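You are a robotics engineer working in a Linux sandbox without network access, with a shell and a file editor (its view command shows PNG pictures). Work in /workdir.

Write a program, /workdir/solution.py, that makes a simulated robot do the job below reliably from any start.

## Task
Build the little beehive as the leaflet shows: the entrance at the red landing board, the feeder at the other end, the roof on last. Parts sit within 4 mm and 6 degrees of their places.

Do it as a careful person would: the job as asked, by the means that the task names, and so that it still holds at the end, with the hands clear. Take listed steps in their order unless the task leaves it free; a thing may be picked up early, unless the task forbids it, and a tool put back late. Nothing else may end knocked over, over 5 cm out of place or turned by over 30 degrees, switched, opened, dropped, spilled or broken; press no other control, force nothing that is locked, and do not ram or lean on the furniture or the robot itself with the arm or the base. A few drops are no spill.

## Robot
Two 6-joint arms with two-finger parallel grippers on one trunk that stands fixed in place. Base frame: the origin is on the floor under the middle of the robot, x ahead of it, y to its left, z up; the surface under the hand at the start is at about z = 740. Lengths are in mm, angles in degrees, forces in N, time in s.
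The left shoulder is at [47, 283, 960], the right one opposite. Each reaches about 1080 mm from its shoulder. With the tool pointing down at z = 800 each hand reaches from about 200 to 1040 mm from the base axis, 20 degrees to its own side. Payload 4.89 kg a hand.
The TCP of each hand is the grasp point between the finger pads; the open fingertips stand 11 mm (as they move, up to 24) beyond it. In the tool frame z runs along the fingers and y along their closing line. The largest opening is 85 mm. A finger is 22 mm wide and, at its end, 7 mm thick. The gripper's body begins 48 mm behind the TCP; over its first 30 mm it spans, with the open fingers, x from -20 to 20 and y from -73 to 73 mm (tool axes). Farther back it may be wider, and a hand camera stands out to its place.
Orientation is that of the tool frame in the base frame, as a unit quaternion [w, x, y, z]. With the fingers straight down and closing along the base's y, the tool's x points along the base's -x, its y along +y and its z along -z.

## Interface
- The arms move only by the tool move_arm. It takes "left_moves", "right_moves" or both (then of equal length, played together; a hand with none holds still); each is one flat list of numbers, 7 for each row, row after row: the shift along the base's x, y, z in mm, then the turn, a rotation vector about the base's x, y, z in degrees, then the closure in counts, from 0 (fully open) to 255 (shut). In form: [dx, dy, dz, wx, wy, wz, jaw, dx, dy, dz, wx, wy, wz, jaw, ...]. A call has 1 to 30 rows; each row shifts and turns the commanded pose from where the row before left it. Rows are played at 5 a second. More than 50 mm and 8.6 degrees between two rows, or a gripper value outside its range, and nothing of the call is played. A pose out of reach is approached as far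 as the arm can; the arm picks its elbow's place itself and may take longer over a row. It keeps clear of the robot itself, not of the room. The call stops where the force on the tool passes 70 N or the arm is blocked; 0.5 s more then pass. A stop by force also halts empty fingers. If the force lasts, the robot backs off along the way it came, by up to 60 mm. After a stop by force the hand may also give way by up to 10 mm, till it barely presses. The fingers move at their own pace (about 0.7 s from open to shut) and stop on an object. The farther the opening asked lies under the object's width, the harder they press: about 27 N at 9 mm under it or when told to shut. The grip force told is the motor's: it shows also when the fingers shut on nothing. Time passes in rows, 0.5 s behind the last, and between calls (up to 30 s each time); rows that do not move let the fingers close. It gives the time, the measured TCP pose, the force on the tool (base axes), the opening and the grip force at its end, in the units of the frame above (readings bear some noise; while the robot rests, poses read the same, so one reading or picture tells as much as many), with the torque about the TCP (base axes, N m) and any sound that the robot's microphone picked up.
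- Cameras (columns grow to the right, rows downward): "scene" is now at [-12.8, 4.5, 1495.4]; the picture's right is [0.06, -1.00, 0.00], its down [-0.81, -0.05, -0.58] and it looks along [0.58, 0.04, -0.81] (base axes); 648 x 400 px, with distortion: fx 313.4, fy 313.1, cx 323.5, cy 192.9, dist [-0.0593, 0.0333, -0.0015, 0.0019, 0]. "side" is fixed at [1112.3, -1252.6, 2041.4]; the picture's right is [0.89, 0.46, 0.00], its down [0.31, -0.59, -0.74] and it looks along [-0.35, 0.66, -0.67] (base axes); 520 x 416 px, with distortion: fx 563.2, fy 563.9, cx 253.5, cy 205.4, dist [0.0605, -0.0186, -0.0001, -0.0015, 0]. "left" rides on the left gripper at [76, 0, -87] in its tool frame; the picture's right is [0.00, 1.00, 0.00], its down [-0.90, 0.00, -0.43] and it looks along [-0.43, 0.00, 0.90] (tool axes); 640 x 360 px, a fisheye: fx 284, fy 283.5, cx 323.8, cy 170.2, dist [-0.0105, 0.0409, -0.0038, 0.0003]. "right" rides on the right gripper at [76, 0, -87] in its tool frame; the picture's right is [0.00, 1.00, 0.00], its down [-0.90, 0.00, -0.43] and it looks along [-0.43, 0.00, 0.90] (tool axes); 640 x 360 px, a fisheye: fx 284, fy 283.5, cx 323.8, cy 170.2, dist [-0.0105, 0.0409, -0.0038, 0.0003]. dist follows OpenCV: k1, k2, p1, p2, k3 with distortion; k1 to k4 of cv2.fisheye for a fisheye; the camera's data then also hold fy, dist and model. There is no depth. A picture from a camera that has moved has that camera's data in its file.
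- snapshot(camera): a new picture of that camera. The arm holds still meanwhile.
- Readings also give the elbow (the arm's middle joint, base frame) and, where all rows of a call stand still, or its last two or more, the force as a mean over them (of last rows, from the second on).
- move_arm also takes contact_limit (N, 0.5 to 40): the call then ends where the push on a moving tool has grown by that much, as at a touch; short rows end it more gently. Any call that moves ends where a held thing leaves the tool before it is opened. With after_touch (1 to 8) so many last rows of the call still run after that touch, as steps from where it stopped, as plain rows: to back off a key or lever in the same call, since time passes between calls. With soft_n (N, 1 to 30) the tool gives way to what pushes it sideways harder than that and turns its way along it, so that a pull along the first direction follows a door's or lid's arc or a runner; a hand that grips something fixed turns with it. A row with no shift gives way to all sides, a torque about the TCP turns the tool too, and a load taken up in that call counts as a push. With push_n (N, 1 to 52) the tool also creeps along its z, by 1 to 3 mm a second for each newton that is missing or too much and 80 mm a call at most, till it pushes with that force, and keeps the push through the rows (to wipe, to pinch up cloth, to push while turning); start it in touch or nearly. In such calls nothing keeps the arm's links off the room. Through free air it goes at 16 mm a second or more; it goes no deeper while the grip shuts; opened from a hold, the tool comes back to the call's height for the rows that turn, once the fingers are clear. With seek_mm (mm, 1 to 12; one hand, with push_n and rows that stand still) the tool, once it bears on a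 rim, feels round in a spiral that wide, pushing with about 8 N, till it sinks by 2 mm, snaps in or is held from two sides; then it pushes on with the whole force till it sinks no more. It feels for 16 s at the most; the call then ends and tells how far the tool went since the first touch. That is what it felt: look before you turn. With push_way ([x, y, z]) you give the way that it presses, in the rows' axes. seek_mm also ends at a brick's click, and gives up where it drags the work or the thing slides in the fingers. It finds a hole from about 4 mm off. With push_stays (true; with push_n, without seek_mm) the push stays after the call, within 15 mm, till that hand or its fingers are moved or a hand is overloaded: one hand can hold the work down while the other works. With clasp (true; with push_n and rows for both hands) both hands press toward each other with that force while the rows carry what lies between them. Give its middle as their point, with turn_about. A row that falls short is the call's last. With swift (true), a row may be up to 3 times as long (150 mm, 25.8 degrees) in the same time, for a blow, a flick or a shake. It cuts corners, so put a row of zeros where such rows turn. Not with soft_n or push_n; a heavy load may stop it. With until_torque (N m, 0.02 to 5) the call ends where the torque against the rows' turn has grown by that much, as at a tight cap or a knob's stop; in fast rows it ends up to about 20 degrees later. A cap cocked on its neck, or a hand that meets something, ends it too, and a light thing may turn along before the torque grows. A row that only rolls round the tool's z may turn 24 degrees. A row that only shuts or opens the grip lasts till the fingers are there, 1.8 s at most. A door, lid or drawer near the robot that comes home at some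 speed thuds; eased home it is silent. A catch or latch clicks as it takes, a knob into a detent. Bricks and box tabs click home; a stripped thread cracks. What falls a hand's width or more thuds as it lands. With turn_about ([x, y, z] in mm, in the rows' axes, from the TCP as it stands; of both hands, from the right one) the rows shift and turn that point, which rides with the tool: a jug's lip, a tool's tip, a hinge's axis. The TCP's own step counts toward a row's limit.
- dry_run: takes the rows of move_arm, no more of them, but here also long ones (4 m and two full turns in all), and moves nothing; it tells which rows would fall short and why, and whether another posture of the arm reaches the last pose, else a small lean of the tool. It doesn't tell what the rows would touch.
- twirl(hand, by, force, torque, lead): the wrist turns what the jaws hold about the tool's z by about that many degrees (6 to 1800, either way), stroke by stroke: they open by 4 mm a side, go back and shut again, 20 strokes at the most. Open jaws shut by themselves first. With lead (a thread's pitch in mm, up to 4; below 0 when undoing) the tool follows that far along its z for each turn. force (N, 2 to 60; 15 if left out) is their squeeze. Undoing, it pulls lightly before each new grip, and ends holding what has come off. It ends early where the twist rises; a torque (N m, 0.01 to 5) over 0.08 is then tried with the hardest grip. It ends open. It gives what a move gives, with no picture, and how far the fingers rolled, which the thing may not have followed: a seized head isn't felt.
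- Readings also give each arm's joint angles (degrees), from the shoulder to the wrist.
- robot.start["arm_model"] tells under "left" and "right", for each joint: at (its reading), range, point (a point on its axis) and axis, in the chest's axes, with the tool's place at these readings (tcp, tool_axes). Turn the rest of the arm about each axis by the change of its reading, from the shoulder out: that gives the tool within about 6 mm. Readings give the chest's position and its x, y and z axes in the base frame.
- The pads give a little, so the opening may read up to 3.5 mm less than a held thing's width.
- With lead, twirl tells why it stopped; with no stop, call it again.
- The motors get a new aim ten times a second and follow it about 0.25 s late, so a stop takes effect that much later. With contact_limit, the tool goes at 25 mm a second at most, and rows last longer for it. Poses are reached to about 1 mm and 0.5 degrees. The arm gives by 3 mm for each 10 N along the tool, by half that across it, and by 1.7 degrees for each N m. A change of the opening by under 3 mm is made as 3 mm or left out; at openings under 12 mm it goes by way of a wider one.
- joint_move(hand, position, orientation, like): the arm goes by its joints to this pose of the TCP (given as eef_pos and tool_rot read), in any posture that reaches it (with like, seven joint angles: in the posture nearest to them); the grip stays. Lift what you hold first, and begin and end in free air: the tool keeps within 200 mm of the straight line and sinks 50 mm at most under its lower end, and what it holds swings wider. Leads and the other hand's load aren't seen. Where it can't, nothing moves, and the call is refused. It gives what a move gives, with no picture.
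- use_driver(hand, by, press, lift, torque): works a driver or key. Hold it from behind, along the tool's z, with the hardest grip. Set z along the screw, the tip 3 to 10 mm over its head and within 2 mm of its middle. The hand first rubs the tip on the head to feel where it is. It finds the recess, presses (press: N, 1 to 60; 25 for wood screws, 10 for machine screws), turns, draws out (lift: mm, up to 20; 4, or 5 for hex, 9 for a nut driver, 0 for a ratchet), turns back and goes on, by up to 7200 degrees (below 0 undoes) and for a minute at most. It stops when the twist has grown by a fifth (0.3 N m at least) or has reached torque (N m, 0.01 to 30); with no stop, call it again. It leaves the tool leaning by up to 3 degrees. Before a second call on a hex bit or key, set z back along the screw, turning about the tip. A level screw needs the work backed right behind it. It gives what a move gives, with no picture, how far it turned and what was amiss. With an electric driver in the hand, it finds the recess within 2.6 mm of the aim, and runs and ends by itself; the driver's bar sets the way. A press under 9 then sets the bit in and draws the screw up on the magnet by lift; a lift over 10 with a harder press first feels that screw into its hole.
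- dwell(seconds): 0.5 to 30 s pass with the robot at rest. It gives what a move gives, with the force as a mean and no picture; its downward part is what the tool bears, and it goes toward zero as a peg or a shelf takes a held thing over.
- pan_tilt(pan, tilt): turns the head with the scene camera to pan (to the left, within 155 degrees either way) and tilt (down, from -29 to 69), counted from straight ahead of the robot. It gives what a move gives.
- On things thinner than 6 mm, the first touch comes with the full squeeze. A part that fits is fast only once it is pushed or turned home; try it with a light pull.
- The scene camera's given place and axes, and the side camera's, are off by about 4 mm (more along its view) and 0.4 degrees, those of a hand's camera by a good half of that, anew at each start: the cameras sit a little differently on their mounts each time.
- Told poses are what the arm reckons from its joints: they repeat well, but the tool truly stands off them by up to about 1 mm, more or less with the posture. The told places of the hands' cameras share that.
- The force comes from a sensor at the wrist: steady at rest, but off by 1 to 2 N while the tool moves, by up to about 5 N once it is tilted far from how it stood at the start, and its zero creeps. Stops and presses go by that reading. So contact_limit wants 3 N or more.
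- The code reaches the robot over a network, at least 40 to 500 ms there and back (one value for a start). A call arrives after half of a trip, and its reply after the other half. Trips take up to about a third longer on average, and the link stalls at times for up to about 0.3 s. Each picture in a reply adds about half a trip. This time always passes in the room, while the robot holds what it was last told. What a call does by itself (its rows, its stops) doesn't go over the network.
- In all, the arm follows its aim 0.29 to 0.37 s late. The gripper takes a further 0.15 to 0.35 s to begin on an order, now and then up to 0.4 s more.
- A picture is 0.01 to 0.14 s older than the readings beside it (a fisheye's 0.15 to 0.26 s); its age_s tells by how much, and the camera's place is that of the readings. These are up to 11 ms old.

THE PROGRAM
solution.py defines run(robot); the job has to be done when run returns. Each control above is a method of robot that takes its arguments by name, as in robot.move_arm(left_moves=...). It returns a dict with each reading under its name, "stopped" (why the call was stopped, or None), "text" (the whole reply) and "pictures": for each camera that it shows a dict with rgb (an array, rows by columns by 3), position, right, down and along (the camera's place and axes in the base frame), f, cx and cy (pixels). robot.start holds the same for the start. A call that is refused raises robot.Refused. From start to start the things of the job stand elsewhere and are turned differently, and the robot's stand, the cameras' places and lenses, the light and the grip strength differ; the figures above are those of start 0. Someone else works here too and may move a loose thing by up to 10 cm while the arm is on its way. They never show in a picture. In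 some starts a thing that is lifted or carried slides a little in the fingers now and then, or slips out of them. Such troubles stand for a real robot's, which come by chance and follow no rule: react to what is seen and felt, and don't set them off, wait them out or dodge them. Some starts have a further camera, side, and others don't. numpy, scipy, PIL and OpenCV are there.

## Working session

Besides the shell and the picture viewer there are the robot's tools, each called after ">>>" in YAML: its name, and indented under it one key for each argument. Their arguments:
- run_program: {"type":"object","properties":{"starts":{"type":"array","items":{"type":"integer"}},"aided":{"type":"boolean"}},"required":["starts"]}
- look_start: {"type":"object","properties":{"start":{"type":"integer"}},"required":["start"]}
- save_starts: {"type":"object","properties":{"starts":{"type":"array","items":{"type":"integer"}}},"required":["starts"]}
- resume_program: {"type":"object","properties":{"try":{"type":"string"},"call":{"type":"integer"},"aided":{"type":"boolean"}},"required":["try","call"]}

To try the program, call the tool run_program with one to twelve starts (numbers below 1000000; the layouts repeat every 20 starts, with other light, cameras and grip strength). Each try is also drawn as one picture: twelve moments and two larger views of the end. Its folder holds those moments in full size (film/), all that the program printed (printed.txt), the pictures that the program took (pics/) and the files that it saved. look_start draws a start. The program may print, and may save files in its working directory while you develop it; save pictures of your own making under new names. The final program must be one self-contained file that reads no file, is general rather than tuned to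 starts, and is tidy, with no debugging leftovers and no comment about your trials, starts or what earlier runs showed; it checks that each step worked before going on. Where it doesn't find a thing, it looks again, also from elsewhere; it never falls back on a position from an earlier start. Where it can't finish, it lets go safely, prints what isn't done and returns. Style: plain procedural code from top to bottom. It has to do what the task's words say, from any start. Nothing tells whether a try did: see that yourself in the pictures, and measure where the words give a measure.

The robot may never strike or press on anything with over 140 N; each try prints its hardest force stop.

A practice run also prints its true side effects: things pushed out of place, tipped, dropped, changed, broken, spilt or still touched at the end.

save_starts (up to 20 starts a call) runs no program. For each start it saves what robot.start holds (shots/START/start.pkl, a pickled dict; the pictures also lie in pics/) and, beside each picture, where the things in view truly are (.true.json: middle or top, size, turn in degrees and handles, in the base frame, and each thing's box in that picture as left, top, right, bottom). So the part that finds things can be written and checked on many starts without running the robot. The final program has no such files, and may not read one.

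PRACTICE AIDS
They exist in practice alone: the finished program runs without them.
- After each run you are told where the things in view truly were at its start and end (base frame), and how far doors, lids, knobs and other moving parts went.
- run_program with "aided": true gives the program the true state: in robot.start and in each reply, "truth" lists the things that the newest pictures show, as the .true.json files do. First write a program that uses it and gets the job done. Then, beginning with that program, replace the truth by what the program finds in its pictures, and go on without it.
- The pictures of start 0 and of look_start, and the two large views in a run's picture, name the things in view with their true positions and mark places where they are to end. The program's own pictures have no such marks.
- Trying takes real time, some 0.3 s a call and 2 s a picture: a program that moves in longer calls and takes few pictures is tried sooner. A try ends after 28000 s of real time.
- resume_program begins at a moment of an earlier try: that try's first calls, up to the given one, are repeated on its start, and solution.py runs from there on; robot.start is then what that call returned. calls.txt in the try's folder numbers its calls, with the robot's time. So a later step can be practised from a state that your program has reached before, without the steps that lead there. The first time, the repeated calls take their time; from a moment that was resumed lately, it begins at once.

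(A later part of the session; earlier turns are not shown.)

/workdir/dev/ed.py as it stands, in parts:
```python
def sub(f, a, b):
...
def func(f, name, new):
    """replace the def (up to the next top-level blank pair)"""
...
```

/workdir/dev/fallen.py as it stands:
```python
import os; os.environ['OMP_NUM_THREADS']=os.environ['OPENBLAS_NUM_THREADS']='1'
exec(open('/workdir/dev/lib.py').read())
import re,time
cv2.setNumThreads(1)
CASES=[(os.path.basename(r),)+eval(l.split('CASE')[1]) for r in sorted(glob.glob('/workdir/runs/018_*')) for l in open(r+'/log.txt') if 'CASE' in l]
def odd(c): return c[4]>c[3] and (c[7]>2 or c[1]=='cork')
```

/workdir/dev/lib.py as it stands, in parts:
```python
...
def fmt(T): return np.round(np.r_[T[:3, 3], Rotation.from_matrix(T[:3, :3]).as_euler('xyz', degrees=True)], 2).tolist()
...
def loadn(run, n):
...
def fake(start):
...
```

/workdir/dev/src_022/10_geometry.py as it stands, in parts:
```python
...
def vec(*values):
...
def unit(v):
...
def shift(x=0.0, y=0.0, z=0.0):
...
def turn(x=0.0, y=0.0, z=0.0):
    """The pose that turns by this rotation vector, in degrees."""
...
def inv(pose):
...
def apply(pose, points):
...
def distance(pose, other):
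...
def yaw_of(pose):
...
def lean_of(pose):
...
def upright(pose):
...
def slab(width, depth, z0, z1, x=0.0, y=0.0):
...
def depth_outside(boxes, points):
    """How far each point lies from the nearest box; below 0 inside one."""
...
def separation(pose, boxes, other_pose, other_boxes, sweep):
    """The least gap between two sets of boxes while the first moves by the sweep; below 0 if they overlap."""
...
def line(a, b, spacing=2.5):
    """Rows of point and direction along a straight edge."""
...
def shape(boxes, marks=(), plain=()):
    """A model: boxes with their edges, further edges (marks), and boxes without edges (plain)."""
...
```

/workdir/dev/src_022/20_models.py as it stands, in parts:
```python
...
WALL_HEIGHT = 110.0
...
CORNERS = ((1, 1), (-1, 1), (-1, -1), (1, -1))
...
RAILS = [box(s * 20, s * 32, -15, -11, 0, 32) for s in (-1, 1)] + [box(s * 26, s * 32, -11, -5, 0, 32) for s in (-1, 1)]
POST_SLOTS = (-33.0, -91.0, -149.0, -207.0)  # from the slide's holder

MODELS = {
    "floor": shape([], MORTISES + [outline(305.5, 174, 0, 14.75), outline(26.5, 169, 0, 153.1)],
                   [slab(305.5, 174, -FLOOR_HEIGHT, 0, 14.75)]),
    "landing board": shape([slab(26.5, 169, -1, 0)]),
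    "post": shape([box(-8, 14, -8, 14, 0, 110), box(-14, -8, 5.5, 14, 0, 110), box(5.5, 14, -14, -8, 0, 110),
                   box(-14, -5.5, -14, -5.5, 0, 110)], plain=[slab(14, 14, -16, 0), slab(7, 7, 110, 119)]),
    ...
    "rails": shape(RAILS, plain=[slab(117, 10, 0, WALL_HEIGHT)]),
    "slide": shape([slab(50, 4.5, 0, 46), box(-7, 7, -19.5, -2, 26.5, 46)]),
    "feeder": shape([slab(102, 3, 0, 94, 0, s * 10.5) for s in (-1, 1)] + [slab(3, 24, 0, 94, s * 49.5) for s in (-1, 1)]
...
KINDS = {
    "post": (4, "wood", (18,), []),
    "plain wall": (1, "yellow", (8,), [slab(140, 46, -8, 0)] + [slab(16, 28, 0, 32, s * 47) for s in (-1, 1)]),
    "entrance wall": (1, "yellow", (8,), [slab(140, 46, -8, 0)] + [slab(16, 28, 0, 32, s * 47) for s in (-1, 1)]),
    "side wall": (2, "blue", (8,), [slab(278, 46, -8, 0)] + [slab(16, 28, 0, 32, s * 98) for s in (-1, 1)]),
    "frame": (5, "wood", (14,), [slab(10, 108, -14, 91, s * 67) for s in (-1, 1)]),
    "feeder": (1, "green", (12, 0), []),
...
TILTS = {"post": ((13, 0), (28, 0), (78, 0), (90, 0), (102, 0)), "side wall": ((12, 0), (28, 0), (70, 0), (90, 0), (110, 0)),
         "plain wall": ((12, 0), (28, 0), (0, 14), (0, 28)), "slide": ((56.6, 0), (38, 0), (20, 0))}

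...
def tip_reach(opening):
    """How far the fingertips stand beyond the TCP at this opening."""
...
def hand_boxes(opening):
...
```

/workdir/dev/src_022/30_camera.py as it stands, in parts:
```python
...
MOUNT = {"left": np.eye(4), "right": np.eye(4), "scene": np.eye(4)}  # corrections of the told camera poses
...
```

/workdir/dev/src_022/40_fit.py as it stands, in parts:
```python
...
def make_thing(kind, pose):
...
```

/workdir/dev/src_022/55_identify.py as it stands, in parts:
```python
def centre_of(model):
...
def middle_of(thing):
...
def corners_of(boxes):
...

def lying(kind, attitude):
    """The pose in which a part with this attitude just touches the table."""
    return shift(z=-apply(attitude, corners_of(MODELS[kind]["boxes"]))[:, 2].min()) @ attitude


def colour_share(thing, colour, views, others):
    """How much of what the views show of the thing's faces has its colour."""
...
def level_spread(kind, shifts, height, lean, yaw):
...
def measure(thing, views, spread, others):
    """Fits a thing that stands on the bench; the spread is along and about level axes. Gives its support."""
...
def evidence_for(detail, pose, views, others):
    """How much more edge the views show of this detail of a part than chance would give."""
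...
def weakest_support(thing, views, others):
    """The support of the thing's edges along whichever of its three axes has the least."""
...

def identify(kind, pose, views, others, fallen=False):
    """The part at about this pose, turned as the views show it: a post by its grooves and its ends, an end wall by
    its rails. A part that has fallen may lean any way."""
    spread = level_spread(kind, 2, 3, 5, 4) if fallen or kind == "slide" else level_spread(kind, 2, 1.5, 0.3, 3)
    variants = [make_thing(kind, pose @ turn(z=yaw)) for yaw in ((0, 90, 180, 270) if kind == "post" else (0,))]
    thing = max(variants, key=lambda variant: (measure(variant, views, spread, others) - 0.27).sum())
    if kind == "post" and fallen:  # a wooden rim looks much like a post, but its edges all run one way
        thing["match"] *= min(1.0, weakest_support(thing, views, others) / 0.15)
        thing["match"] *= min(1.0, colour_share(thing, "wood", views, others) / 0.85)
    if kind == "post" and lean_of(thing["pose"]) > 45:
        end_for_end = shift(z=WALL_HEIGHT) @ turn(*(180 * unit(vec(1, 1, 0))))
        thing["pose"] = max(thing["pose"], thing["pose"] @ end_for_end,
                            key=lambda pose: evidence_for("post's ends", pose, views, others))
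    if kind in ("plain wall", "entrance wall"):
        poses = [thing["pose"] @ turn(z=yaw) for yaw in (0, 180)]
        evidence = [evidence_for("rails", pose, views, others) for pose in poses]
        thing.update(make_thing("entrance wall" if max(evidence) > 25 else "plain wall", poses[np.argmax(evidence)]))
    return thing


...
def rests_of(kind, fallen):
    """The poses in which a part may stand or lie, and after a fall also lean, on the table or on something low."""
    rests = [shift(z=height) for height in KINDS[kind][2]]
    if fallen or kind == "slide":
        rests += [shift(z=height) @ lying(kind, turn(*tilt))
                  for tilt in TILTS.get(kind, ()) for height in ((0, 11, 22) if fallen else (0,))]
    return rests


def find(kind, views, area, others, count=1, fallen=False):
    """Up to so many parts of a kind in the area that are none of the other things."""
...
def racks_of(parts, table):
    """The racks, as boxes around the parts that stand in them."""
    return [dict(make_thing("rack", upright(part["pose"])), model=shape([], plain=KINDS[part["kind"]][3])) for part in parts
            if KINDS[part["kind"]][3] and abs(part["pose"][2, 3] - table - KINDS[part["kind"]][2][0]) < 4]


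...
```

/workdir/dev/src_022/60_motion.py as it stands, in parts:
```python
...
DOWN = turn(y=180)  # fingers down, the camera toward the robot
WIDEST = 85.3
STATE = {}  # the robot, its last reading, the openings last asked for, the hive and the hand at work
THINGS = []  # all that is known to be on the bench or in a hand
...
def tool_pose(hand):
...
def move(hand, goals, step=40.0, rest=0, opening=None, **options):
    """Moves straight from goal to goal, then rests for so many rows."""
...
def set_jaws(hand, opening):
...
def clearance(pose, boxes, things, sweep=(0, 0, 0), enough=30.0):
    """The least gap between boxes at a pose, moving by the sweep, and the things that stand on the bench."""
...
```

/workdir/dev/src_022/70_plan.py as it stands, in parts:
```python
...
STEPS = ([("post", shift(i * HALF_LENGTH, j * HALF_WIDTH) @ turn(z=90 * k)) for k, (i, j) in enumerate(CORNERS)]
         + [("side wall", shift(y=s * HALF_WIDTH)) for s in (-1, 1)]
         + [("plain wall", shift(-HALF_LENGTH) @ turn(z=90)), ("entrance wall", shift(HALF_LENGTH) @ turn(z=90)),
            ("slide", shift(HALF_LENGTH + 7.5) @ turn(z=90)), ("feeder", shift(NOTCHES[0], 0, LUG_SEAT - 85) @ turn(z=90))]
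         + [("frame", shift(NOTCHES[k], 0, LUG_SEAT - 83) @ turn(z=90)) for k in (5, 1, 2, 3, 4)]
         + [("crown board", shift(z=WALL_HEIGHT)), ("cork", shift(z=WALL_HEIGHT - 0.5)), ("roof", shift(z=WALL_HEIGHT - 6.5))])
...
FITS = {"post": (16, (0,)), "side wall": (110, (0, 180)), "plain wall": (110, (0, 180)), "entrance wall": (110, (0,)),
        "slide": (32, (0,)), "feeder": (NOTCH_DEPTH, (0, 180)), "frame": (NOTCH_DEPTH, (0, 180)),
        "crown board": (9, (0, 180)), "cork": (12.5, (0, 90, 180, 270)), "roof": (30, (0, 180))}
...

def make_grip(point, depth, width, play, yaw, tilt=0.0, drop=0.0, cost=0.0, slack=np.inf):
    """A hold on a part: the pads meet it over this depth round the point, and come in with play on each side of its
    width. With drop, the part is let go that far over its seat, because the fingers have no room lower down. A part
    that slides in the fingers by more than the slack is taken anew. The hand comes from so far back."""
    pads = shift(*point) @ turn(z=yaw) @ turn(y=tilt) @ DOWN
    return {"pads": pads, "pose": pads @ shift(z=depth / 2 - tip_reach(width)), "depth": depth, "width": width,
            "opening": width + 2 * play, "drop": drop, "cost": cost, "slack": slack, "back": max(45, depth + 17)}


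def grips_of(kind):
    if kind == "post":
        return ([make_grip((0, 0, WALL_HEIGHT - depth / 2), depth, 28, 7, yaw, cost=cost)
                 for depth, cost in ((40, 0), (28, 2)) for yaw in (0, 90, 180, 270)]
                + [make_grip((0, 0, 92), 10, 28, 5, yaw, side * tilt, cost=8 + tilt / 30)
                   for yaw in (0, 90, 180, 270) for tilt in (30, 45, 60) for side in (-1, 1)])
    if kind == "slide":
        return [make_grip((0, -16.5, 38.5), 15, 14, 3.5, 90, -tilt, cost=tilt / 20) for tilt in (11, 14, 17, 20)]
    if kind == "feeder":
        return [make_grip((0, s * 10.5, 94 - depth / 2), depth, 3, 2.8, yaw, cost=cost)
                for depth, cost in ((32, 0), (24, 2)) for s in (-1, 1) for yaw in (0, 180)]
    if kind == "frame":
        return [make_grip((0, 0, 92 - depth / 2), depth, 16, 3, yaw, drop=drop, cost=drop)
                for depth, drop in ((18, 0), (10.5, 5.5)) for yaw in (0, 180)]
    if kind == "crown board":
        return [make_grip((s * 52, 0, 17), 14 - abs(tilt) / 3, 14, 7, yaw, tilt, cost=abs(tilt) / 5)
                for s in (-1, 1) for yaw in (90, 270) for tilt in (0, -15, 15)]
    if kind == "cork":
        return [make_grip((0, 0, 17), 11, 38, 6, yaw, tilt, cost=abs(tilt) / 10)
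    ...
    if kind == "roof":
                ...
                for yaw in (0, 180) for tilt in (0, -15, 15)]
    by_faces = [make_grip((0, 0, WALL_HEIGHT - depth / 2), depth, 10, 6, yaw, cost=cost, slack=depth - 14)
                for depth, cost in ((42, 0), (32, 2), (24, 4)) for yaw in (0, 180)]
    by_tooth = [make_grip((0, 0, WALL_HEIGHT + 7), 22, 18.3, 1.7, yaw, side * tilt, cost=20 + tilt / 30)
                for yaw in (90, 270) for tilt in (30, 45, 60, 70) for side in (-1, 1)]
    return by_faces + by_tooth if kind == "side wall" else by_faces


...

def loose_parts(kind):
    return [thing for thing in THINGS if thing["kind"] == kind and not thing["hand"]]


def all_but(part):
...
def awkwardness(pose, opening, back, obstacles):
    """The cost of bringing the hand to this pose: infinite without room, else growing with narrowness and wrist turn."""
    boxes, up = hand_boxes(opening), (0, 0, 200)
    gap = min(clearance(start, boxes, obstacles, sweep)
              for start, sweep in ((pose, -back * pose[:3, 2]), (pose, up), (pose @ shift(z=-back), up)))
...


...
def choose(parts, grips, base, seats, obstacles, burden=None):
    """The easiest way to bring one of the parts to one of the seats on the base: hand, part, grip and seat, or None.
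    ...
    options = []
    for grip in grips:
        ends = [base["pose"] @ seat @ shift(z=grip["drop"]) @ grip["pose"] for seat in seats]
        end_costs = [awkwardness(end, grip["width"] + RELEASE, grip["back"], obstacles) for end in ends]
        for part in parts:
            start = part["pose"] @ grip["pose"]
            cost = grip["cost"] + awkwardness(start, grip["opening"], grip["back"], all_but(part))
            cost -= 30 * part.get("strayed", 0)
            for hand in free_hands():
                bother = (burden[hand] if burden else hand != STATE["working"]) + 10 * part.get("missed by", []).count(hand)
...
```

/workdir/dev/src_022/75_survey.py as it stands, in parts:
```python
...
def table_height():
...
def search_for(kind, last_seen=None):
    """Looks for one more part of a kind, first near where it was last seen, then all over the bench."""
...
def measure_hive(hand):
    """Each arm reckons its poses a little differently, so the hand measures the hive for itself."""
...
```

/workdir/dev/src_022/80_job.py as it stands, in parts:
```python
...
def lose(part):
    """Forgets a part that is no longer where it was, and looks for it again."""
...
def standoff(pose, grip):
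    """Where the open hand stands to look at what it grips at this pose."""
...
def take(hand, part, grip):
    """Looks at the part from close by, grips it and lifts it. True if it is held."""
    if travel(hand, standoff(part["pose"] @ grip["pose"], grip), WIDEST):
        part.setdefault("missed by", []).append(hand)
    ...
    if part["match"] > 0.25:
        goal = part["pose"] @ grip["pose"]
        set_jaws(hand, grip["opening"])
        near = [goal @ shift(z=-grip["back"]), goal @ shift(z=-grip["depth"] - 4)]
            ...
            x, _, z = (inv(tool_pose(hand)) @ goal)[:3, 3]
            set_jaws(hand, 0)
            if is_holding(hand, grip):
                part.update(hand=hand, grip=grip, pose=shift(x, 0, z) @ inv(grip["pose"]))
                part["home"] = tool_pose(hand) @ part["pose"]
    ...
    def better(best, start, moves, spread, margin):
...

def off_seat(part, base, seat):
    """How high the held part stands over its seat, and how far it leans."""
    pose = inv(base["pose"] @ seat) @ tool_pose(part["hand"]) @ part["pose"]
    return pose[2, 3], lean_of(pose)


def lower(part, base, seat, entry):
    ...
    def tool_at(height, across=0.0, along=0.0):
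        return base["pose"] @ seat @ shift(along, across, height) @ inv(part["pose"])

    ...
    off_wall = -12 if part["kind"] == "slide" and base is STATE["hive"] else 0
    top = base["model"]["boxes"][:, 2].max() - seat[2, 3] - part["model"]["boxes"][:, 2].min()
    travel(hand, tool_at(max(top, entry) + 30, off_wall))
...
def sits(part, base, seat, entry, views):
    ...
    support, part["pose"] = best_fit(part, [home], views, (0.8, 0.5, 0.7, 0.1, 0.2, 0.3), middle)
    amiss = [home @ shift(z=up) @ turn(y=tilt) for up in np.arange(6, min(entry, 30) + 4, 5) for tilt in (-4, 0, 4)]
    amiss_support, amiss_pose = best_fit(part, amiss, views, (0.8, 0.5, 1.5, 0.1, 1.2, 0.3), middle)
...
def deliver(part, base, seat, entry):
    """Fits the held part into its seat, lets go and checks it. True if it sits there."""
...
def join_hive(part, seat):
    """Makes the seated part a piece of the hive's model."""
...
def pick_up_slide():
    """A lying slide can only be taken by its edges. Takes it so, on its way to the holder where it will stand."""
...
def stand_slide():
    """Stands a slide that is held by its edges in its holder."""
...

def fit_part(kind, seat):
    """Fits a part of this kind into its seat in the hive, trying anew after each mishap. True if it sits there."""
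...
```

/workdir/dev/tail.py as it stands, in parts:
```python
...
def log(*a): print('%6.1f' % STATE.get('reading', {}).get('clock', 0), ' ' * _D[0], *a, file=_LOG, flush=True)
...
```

```bash
cd /workdir; cat > /tmp/e.py <<'EOF'
exec(open('/workdir/dev/ed.py').read())
# models
sub('20_models.py','''POST_SLOTS = (''','''END_WALL_RACK, SIDE_WALL_RACK = ([slab(length, 46, -8, 0)] + [slab(16, 8, 0, 24, i * peg, j * 10) for i, j in CORNERS]
                                 for length, peg in ((140, 46), (278, 97)))
POST_SLOTS = (''')
sub('20_models.py','''    "plain wall": (1, "yellow", (8,), [slab(140, 46, -8, 0)] + [slab(16, 28, 0, 32, s * 47) for s in (-1, 1)]),
    "entrance wall": (1, "yellow", (8,), [slab(140, 46, -8, 0)] + [slab(16, 28, 0, 32, s * 47) for s in (-1, 1)]),
    "side wall": (2, "blue", (8,), [slab(278, 46, -8, 0)] + [slab(16, 28, 0, 32, s * 98) for s in (-1, 1)]),
''','''    "plain wall": (1, "yellow", (8,), END_WALL_RACK),
    "entrance wall": (1, "yellow", (8,), END_WALL_RACK),
    "side wall": (2, "blue", (8,), SIDE_WALL_RACK),
''')
sub('20_models.py','''    "slide": shape([slab(50''','''    "notch": shape([], [line(a, b) for y in (-5, 5) for a, b in (((-17, y, 0), (-17, y, 11)), ((-17, y, 11), (17, y, 11)),
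                                                               ((17, y, 11), (17, y, 0)))], [slab(117, 10, 11, WALL_HEIGHT)]),
    "slide": shape([slab(50''')
sub('20_models.py','''"plain wall": ((12, 0), (28, 0), (0, 14), (0, 28)),''','''"plain wall": ((12, 0), (28, 0), (72, 0), (90, 0), (0, 14), (0, 28)),''')
# identify
func('55_identify.py','lying','''def lying(kind, attitude):
    """The pose in which a part with this attitude just touches the table, its middle over the origin."""
    corners = apply(attitude, corners_of(MODELS[kind]["boxes"]))
    x, y, _ = apply(attitude, centre_of(MODELS[kind]))
    return shift(-x, -y, -corners[:, 2].min()) @ attitude
''')
func('55_identify.py','identify','''def about_middle(rotation):
    """The pose that turns a post or a wall about its middle."""
    return shift(z=WALL_HEIGHT / 2) @ rotation @ shift(z=-WALL_HEIGHT / 2)


def end_wall_at(pose, views, others, fallen):
    """The end wall at this pose, told by the entrance's rails and notch, which also show its way round. The plain
    wall looks the same upside down; if it has toppled, its foot is taken to be the rim that is nearer to its rack."""
    poses = [pose @ about_middle(turn(y=over)) @ turn(z=yaw) for over in ((0, 180) if fallen else (0,)) for yaw in (0, 180)]
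    evidence = [evidence_for("rails", pose, views, others)
                + (evidence_for("notch", pose, views, others) if lean_of(pose) > 45 else 0) for pose in poses]
    if max(evidence) > 25:
        return make_thing("entrance wall", poses[np.argmax(evidence)])
    racks = [other["pose"] @ shift(z=-20) for other in others if other.get("holds") == "plain wall"]
    return make_thing("plain wall", min(poses, key=lambda pose: sum(distance(pose, rack) for rack in racks) + pose[2, 3]))


def identify(kind, pose, views, others, fallen=False):
    """The part at about this pose, turned as the views show it: a post by its grooves and its ends, an end wall by
    its sides. A part that has fallen may lean any way."""
    spread = level_spread(kind, 2, 3, 5, 4) if fallen or kind == "slide" else level_spread(kind, 2, 1.5, 0.3, 3)
    is_end_wall, turns = kind in ("plain wall", "entrance wall"), [turn()]
    if kind == "post":
        turns = [turn(z=yaw) for yaw in (0, 90, 180, 270)]
    if is_end_wall and fallen:
        turns = [about_middle(turn(y=angle)) for angle in (0, 90)]
    variants = [make_thing(kind, pose @ rotation) for rotation in turns]
    thing = max(variants, key=lambda variant: (measure(variant, views, spread, others) - 0.27).sum())
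    if kind == "post" and fallen:  # a wooden rim looks much like a post, but its edges all run one way
        thing["match"] *= min(1.0, weakest_support(thing, views, others) / 0.15)
        thing["match"] *= min(1.0, colour_share(thing, "wood", views, others) / 0.85)
    if kind == "post" and lean_of(thing["pose"]) > 45:
        thing["pose"] = max(thing["pose"], thing["pose"] @ about_middle(turn(*(180 * unit(vec(1, 1, 0))))),
                            key=lambda pose: evidence_for("post's ends", pose, views, others))
    if is_end_wall:
        thing.update(end_wall_at(thing["pose"], views, others, fallen))
    return thing
''')
sub('55_identify.py','((0, 11, 22) if fallen','((0, 11, 22, 33) if fallen')
sub('55_identify.py','''    return [dict(make_thing("rack", upright(part["pose"])), model=shape([], plain=KINDS[part["kind"]][3])) for part in parts
            if KINDS''','''    return [dict(make_thing("rack", upright(part["pose"])), model=shape([], plain=KINDS[part["kind"]][3]), holds=part["kind"])
            for part in parts if KINDS''')
# plan
func('70_plan.py','make_grip','''def make_grip(point, depth, width, play, yaw, tilt=0.0, drop=0.0, cost=0.0, slack=np.inf):
    """A hold on a part: the pads meet it over this depth round the point, and come in with play on each side of its
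    width. With drop, the part is let go that far over its seat, because the fingers have no room lower down. A part
    that slides in the fingers by more than the slack is taken anew. The hand comes from so far back."""
    pads = shift(*point) @ turn(z=yaw) @ turn(y=tilt) @ DOWN
    pose = pads @ shift(z=depth / 2 - tip_reach(width))
    return {"pads": pads, "pose": pose, "approach": pose, "swing": [], "depth": depth, "width": width,
            "opening": width + 2 * play, "drop": drop, "cost": cost, "slack": slack, "back": max(45, depth + 17)}
''')
sub('70_plan.py','''def loose_parts(kind):''','''def slanted(grip, slant, side):
    """This hold on a wall that lies flat: the hand comes at a slant and reaches under the rim with one finger.
    As it rises along the swing, the wall turns about its far rim into line with the fingers."""
    angle, width, rim = np.radians(slant), grip["width"], grip["pads"] @ shift(z=-grip["depth"] / 2)
    reach = (grip["depth"] - width * np.tan(angle)) * np.cos(angle)  # of the fingertips beyond the rim
    gap = (width + reach * np.sin(angle)) / np.cos(angle)
    approach = shift(y=-side * width / 2) @ turn(x=side * slant) @ shift(0, side * gap / 2, reach - tip_reach(gap))
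    swing = [rim @ shift(0, side * WALL_HEIGHT * np.sin(a), WALL_HEIGHT * (1 - np.cos(a))) @ approach
             for a in angle * vec(0.35, 0.7, 1)]
    return dict(grip, approach=rim @ approach, swing=swing, opening=gap + 7, cost=grip["cost"] + slant / 10)


def rough_grips(kind):
    """Holds that don't suit the part's seat, but do for setting it down elsewhere."""
    if kind == "post":
        return [make_grip(vec(0, 0, height) + apply(turn(z=yaw) @ turn(y=side * tilt), (0, 0, up)), 10, 28, 3.5, yaw,
                          side * tilt, cost=up / 2 + abs(height - 55) / 20)
                for height in (25, 55, 85) for up in (0, 7) for yaw in (0, 90, 180, 270)
                for tilt in (55, 90, 125) for side in (-1, 1)]
    boxes, grips = MODELS[kind]["boxes"], []
    for angle in range(0, 360, 45):
        sideways, _, outward = turn(y=angle)[:3, :3].T
        for along in (0,) if angle % 90 else (-44, 0, 44):
            rim = vec(0, 0, WALL_HEIGHT / 2) + np.round(outward) * vec(boxes[:, 0].max(), 0, WALL_HEIGHT / 2) + along * sideways
            if depth_outside(boxes, rim[None] - 2 * outward)[0] < 0:
                grips += [make_grip(rim - 16 * outward, 32, 10, 5, yaw, tilt, cost=abs(along) / 30)
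                          for yaw, tilt in ((0, angle), (180, -angle))]
    grips += [slanted(grip, slant, side) for grip in grips for slant in (35, 45, 55) for side in (-1, 1)]
    return [grip for grip in grips
            if separation(grip["approach"], hand_boxes(grip["opening"]), np.eye(4), boxes, np.zeros(3)) > 1]


def stopovers(kind):
    """Where a post or a wall may be set down to be gripped anew, the best first: each a base, its seats and their
    entry height. A post is laid on the floor board; a wall is stood in its rack on any rim."""
    if kind == "post":
        return [(STATE["hive"], [lying(kind, turn(y=tilt) @ turn(z=yaw)) for tilt in (-90, 90) for yaw in (0, 90, 180, 270)], 4)]
    racks = [rack for rack in loose_parts("rack") if rack["holds"] == kind and "wall" in kind]
    return [(rack, [shift(x) @ lying(kind, turn(z=yaw) @ turn(y=angle)) for angle in angles for yaw in (0, 180)
                    for x in ((-84, 84) if kind == "side wall" and angle % 180 else (0,))], 24)
            for angles in ((0,), (90, 270), (180,)) for rack in racks]


def loose_parts(kind):''')
sub('70_plan.py','''    boxes, up = hand_boxes(opening), (0, 0, 200)
''','''    if lean_of(pose) < 105:
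        return np.inf
    boxes, up = hand_boxes(opening), (0, 0, 200)
''')
sub('70_plan.py','''        ends = [base["pose"] @ seat @ shift(z=grip["drop"]) @ grip["pose"] for seat in seats]
''','''        ends = [shift(z=grip["drop"]) @ base["pose"] @ seat @ grip["pose"] for seat in seats]
''')
sub('70_plan.py','''            start = part["pose"] @ grip["pose"]
''','''            start = part["pose"] @ grip["approach"]
''')
sub('70_plan.py','''            cost -= 30 * part.get("strayed", 0)
''','')
sub('70_plan.py','''    by_tooth = [make_grip((0, 0, WALL_HEIGHT + 7), 22, 18.3, 1.7, yaw, side * tilt, cost=20 + tilt / 30)
                for yaw in (90, 270) for tilt in (30, 45, 60, 70) for side in (-1, 1)]
    return by_faces + by_tooth if kind == "side wall" else by_faces
''','''    return by_faces
''')
sub('70_plan.py','''    by_faces = [make_grip((0, 0, WALL_HEIGHT - depth / 2), depth, 10, 6, yaw, cost=cost, slack=depth - 14)
                for depth, cost in ((42, 0), (32, 2), (24, 4)) for yaw in (0, 180)]
    return by_faces
''','''    return [make_grip((0, 0, WALL_HEIGHT - depth / 2), depth, 10, 6, yaw, cost=cost, slack=depth - 14)
            for depth, cost in ((42, 0), (32, 2), (24, 4)) for yaw in (0, 180)]
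''')
sub('70_plan.py','''for slant in (35, 45, 55) for side in (-1, 1)]
''','''for slant in (35, 45, 55) for side in (-1, 1)]
    if kind == "side wall":  # by a tooth, with the fingers in the notches beside it
        grips += [make_grip((x, 0, WALL_HEIGHT + 7), 22, 18.3, 1.7, yaw, side * tilt, cost=abs(x) / 30)
                  for x in (-36, 0, 36) for yaw in (90, 270) for tilt in (30, 45, 60, 70) for side in (-1, 1)]
''')
# job
sub('80_job.py','''standoff(part["pose"] @ grip["pose"], grip), WIDEST)''','''standoff(part["pose"] @ grip["approach"], grip), WIDEST)''')
sub('80_job.py','''        goal = part["pose"] @ grip["pose"]
''','''        goal = part["pose"] @ grip["approach"]
''')
sub('80_job.py','''            set_jaws(hand, 0)
''','''            set_jaws(hand, 0)
            move(hand, [part["pose"] @ pose for pose in grip["swing"]], 8)
''')
func('80_job.py','off_seat','''def off_seat(part, base, seat):
    """How high the held part stands over its seat, and how far it leans from there."""
    pose, home = tool_pose(part["hand"]) @ part["pose"], base["pose"] @ seat
    return pose[2, 3] - home[2, 3], lean_of(pose @ inv(home))
''')
sub('80_job.py','''        return base["pose"] @ seat @ shift(along, across, height) @ inv(part["pose"])''','''        return shift(z=height) @ base["pose"] @ seat @ shift(along, across) @ inv(part["pose"])''')
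sub('80_job.py','''.max() - seat[2, 3] - part["model"]["boxes"][:, 2].min()''','''.max() - apply(seat, corners_of(part["model"]["boxes"]))[:, 2].min()''')
sub('80_job.py','''[home @ shift(z=up) @ turn(y=tilt) for''','''[shift(z=up) @ home @ turn(y=tilt) for''')
func('80_job.py','fit_part','''def set_anew(part):
    """Sets a post or a wall that lies awkwardly down where it can be gripped better. False if there is no way to."""
    for base, seats, entry in stopovers(part["kind"]):
        others = [thing for thing in all_but(part) if thing is not base and "rack" not in thing["kind"]]
        seats = [seat for seat in seats if clearance(base["pose"] @ seat, part["model"]["boxes"], others, (0, 0, 200)) > 3]
        option = choose([part], rough_grips(part["kind"]), base, seats, all_but(part))
        if option:
            hand, _, grip, seat = option
            if take(hand, part, grip):
                deliver(part, base, seat, entry)
            return True
    return False


def fit_part(kind, seat):
    """Fits a part of this kind into its seat in the hive, trying anew after each mishap. True if it sits there."""
    hive, (entry, turns) = STATE["hive"], FITS[kind]
    for _ in range(9):
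        if kind == "slide":
            pick_up_slide()
        if kind != "post":
            stand_slide()
        if not loose_parts(kind) and not search_for(kind):
            return False
        parts = loose_parts(kind)
        strays = [part for part in parts if part.pop("strayed", False)]
        parts = [part for part in parts if distance(part["pose"], hive["pose"] @ seat) < 60] or strays or parts
        obstacles = [thing for thing in THINGS if thing["kind"] != kind]
        option = choose(parts, grips_of(kind), hive, [seat @ turn(z=yaw) for yaw in turns], obstacles)
        if not option:
            if not set_anew(parts[0]) and not strays:
                lose(parts[0])
            continue
        hand, part, grip, turned_seat = option
        if hive["measured by"] != hand:
            measure_hive(hand)
        if take(hand, part, grip) and deliver(part, hive, turned_seat, entry):
            join_hive(part, turned_seat)
            return True
        hive["measured by"] = None
    return False
''')
EOF
python /tmp/e.py && python - <<'EOF'
exec(open('/workdir/dev/lib.py').read())
import time
for k in ('post','plain wall','entrance wall','side wall'):
    t=time.time(); G=rough_grips(k); print(k,len(G),sum(1 for g in G if g['swing']),time.time()-t)
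g=make_grip((0,0,94),32,10,5,0,0)
for s in (35,45,55):
    h=slanted(g,s,1); print(s,h['opening'],fmt(h['approach']),[fmt(p)[:3] for p in h['swing']],separation(h['approach'],hand_boxes(h['opening']),np.eye(4),MODELS['plain wall']['boxes'],np.zeros(3)),separation(h['approach'],hand_boxes(h['opening']-7),np.eye(4),MODELS['plain wall']['boxes'],np.zeros(3)))
EOF
```

```text
post 144 0 0.0057315826416015625
plain wall 224 192 0.0364842414855957
entrance wall 144 126 0.03171205520629883
side wall 272 192 0.04640817642211914
35 33.5459664061234 [-0.0, 7.87, 105.24, -145.0, 0.0, -180.0] [[-0.0, 31.21, 102.73], [-0.0, 53.49, 95.34], [0.0, 70.96, 85.35]] 3.1817207704915003 0.0
45 36.698484809834994 [-0.0, 11.29, 105.29, -135.0, 0.0, -180.0] [[-0.0, 41.15, 101.16], [0.0, 68.76, 89.08], [0.0, 89.07, 73.07]] 2.9343360425950795 -1.7763568394002505e-15
55 38.9486297807582 [-0.0, 15.13, 104.6, -125.0, 0.0, -180.0] [[-0.0, 51.4, 98.45], [0.0, 83.61, 80.68], [0.0, 105.24, 57.69]] 2.599703789650455 -7.105427357601002e-15
```

```bash
cd /workdir; cat >> dev/lib.py <<'EOF'
_things_of = things_of
def things_of(v):
    th = _things_of(v); hive = [t for t in th if t['kind'] == 'floor']
    for t in th:
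        if t['kind'] == 'rack' and 'holds' not in t:
            n = np.ptp(t['model']['boxes'][0, 0]); y = t['pose'][1, 3] - hive[0]['pose'][1, 3]
            t['holds'] = 'side wall' if n > 200 else 'frame' if n < 100 else 'plain wall' if y > 310 else 'entrance wall'
            t['model'] = shape([], plain=KINDS[t['holds']][3])
    return th
EOF
cat > dev/t56.py <<'EOF'
exec(open('/workdir/dev/fallen.py').read())
way_is_clear=lambda *a: True
take_over=lambda h: True
def natural(run,kind):
    L=open('/workdir/runs/%s/log.txt'%run).read().split('\n')
    dr=[i for i,l in enumerate(L) if 'DROP' in l or 'left the tool' in l]
    if run=='021_start63': dr=dr[:1]
    k=[i for i,l in enumerate(L) if '> search_for' in l and i>dr[-1]][0]
    ns=[int(re.search(r'LOOK (\d+)',l)[1]) for l in L[k:] if 'LOOK' in l]; last=eval(L[k].split('search_for')[1].split(',',1)[1][:-1])
    v=loadn(run,ns[1]); tr=min([t for t in v['truth'] if kind.split()[0] in t['name']],key=lambda t:-t['tilt'])
    return (run,kind,ns[0],ns[3],ns[7],tr['centre'],tr['yaw'],tr['tilt'],last)
N0=len(CASES)
CASES+=[natural(*a) for a in (('022_start63','plain wall'),('021_start63','post'),('020_start11','side wall'),('020_start4','side wall'),('020_start6','side wall'),('020_start7','side wall'),('020_start9','side wall'))]
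def gdesc(o): return '%s hand-tilt %.0f>%.0f %s'%(o[0][0],180-lean_of(o[1]['pose']@o[2]['approach']),180-lean_of(o[3]@o[2]['pose']),'slant' if o[2]['swing'] else 'w%d'%o[2]['width'])
def one(i):
    c=CASES[i]; hv=[loadn(c[0],n) for n in range(c[2],c[3])]; vs=[loadn(c[0],n) for n in range(c[3],c[4])]; fake(int(c[0].split('start')[1])); MOUNT.update(hv[0]['mount']); THINGS[:]=things_of(hv[0])
    hive=STATE['hive']=[t for t in THINGS if t['kind']=='floor'][0]; x,y=c[8][:2]; t=time.time(); kind=c[1]
    F=find(c[1],hv,((x-200,x+200),(y-200,y+200),table_height()),THINGS,4,True); s='%d %s %s tilt %s yaw %s (%.0fs) '%(i,c[0],c[1],c[7],c[6],time.time()-t)
    for k,p in enumerate(F):
        q=identify(p['kind'],p['pose'],vs+hv[:1],THINGS,True); s+='[%.2f>%.2f %s off %.0f lean %.0f yaw %.0f]'%(p['match'],q['match'],q['kind'][:5],np.linalg.norm(middle_of(q)-c[5]),lean_of(q['pose']),yaw_of(q['pose']))
        if np.linalg.norm(middle_of(q)-c[5])<8: break
    else: return s
    if i<N0 and kind in('plain wall','entrance wall'): THINGS[:]=[t for t in THINGS if t['kind'] not in ('side wall','plain wall')]
    THINGS.append(q); t=time.time(); pickle.dump((c,THINGS),open('/tmp/case%d.pkl'%i,'wb'))
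    seat=[s_ for k,s_ in STEPS if k==kind][-1]
    for rnd in range(4):
        o=choose([q],grips_of(kind),hive,[seat@turn(z=y) for y in FITS[kind][1]],[t for t in THINGS if t['kind']!=kind])
        if o: s+=' | DIRECT '+gdesc(o); break
        for base,seats,entry in stopovers(kind):
            others=[t for t in all_but(q) if t is not base and 'rack' not in t['kind']]
            seats=[x for x in seats if clearance(base['pose']@x,q['model']['boxes'],others,(0,0,200))>3]
            o=choose([q],rough_grips(kind),base,seats,all_but(q))
            if o: break
        if not o: s+=' | STUCK'; break
        s+=' | '+gdesc(o)+' lean %.0f'%lean_of(o[3]); q['pose']=base['pose']@o[3]
    return s+' %.0fs'%(time.time()-t)
if __name__=='__main__':
    from multiprocessing import Pool
    ids=[int(a) for a in sys.argv[1:]] or [0,8,15,45,19,10,11,17,27,34,54,61]+list(range(N0,len(CASES)))
    for s in Pool().imap(one,ids,1): print(s,flush=True)
EOF
time python dev/t56.py
```

```text
0 018_start13 post tilt 75 yaw -119.0 (34s) [0.43>0.19 post off 130 lean 1 yaw 92][0.42>0.29 post off 226 lean 80 yaw 118][0.38>0.37 post off 1 lean 75 yaw -119] | l hand-tilt 18>0 w28 lean 90 | DIRECT l hand-tilt 30>60 w28 4s
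8 018_start15 post tilt 97 yaw -32.0 (34s) [0.50>0.50 post off 0 lean 97 yaw -32] | l hand-tilt 12>0 w28 lean 90 | DIRECT l hand-tilt 30>60 w28 4s
15 018_start18 post tilt 90 yaw 176.0 (30s) [0.55>0.48 post off 1 lean 90 yaw 180] | STUCK 3s
45 018_start5 post tilt 102 yaw 180.0 (29s) [0.37>0.16 post off 182 lean 1 yaw -9][0.33>0.08 post off 167 lean 79 yaw -179]
19 018_start19 post tilt 23 yaw -88.0 (32s) [0.43>0.04 post off 198 lean 90 yaw 1][0.41>0.08 post off 160 lean 18 yaw 2][0.41>0.05 post off 179 lean 91 yaw -2][0.32>0.17 post off 98 lean 13 yaw 1]
10 018_start15 plain wall tilt 87 yaw -72.0 (26s) [0.74>0.54 plain off 1 lean 86 yaw -72] | l hand-tilt 39>45 slant lean 90 | l hand-tilt 45>45 w10 lean 0 | DIRECT l hand-tilt 0>0 w10 5s
11 018_start15 side wall tilt 111 yaw -94.0 (7s) [0.45>0.42 side  off 1 lean 111 yaw 86] | l hand-tilt 41>0 slant lean 90 | l hand-tilt 45>45 w10 lean 0 | DIRECT l hand-tilt 0>0 w10 8s
17 018_start18 entrance wall tilt 74 yaw -90.0 (15s) [0.54>0.49 entra off 1 lean 74 yaw -90] | DIRECT r hand-tilt 74>0 w10 0s
27 018_start2 entrance wall tilt 87 yaw -97.0 (28s) [0.76>0.58 plain off 4 lean 86 yaw -97] | l hand-tilt 32>45 slant lean 0 | DIRECT r hand-tilt 0>0 w10 1s
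34 018_start3 entrance wall tilt 93 yaw -131.0 (24s) [0.64>0.57 entra off 1 lean 92 yaw -130] | l hand-tilt 38>0 slant lean 0 | DIRECT l hand-tilt 0>0 w10 1s
54 018_start6 entrance wall tilt 86 yaw -97.0 (26s) [0.75>0.56 entra off 1 lean 86 yaw -97] | l hand-tilt 45>0 slant lean 90 | l hand-tilt 45>45 w10 lean 0 | DIRECT l hand-tilt 0>0 w10 4s
61 018_start7 entrance wall tilt 86 yaw -70.0 (24s) [0.74>0.64 entra off 0 lean 86 yaw -70] | l hand-tilt 31>0 slant lean 0 | DIRECT r hand-tilt 0>0 w10 1s
65 022_start63 plain wall tilt 88 yaw -80.0 (28s) [0.69>0.58 plain off 1 lean 87 yaw 100] | l hand-tilt 44>45 slant lean 0 | DIRECT l hand-tilt 0>0 w10 1s
66 021_start63 post tilt 15 yaw -78.0 (29s) [0.49>0.54 post off 1 lean 15 yaw -79] | r hand-tilt 75>0 w28 lean 90 | DIRECT r hand-tilt 30>60 w28 4s
67 020_start11 side wall tilt 90 yaw -97.0 (3s) 
68 020_start4 side wall tilt 69 yaw -90.0 (2s) 
69 020_start6 side wall tilt 91 yaw -97.0 (3s) 
70 020_start7 side wall tilt 28 yaw -80.0 (3s) 
71 020_start9 side wall tilt 5 yaw -90.0 (2s) 
real	3m47.702s
user	7m18.995s
sys	0m5.515s
```

```bash
cd /workdir; wc -l src/*.py dev/src_022/*.py; cat dev/build.sh; diff -rq src dev/src_022
```

```text
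    12 src/00_head.py
   148 src/10_geometry.py
   102 src/20_models.py
    62 src/30_camera.py
   165 src/40_fit.py
   108 src/50_find.py
   170 src/55_identify.py
   225 src/60_motion.py
   160 src/70_plan.py
   171 src/75_survey.py
   276 src/80_job.py
    12 dev/src_022/00_head.py
   148 dev/src_022/10_geometry.py
    98 dev/src_022/20_models.py
    62 dev/src_022/30_camera.py
   165 dev/src_022/40_fit.py
   108 dev/src_022/50_find.py
   149 dev/src_022/55_identify.py
   225 dev/src_022/60_motion.py
   115 dev/src_022/70_plan.py
   171 dev/src_022/75_survey.py
   259 dev/src_022/80_job.py
  3111 total
#!/bin/bash
# usage: build.sh [extra files...]; with none, the final program
cd /workdir; cat src/*.py "$@" > solution.py; python -m py_compile solution.py && wc -l solution.py
Files src/20_models.py and dev/src_022/20_models.py differ
Files src/55_identify.py and dev/src_022/55_identify.py differ
Files src/70_plan.py and dev/src_022/70_plan.py differ
Files src/80_job.py and dev/src_022/80_job.py differ
```

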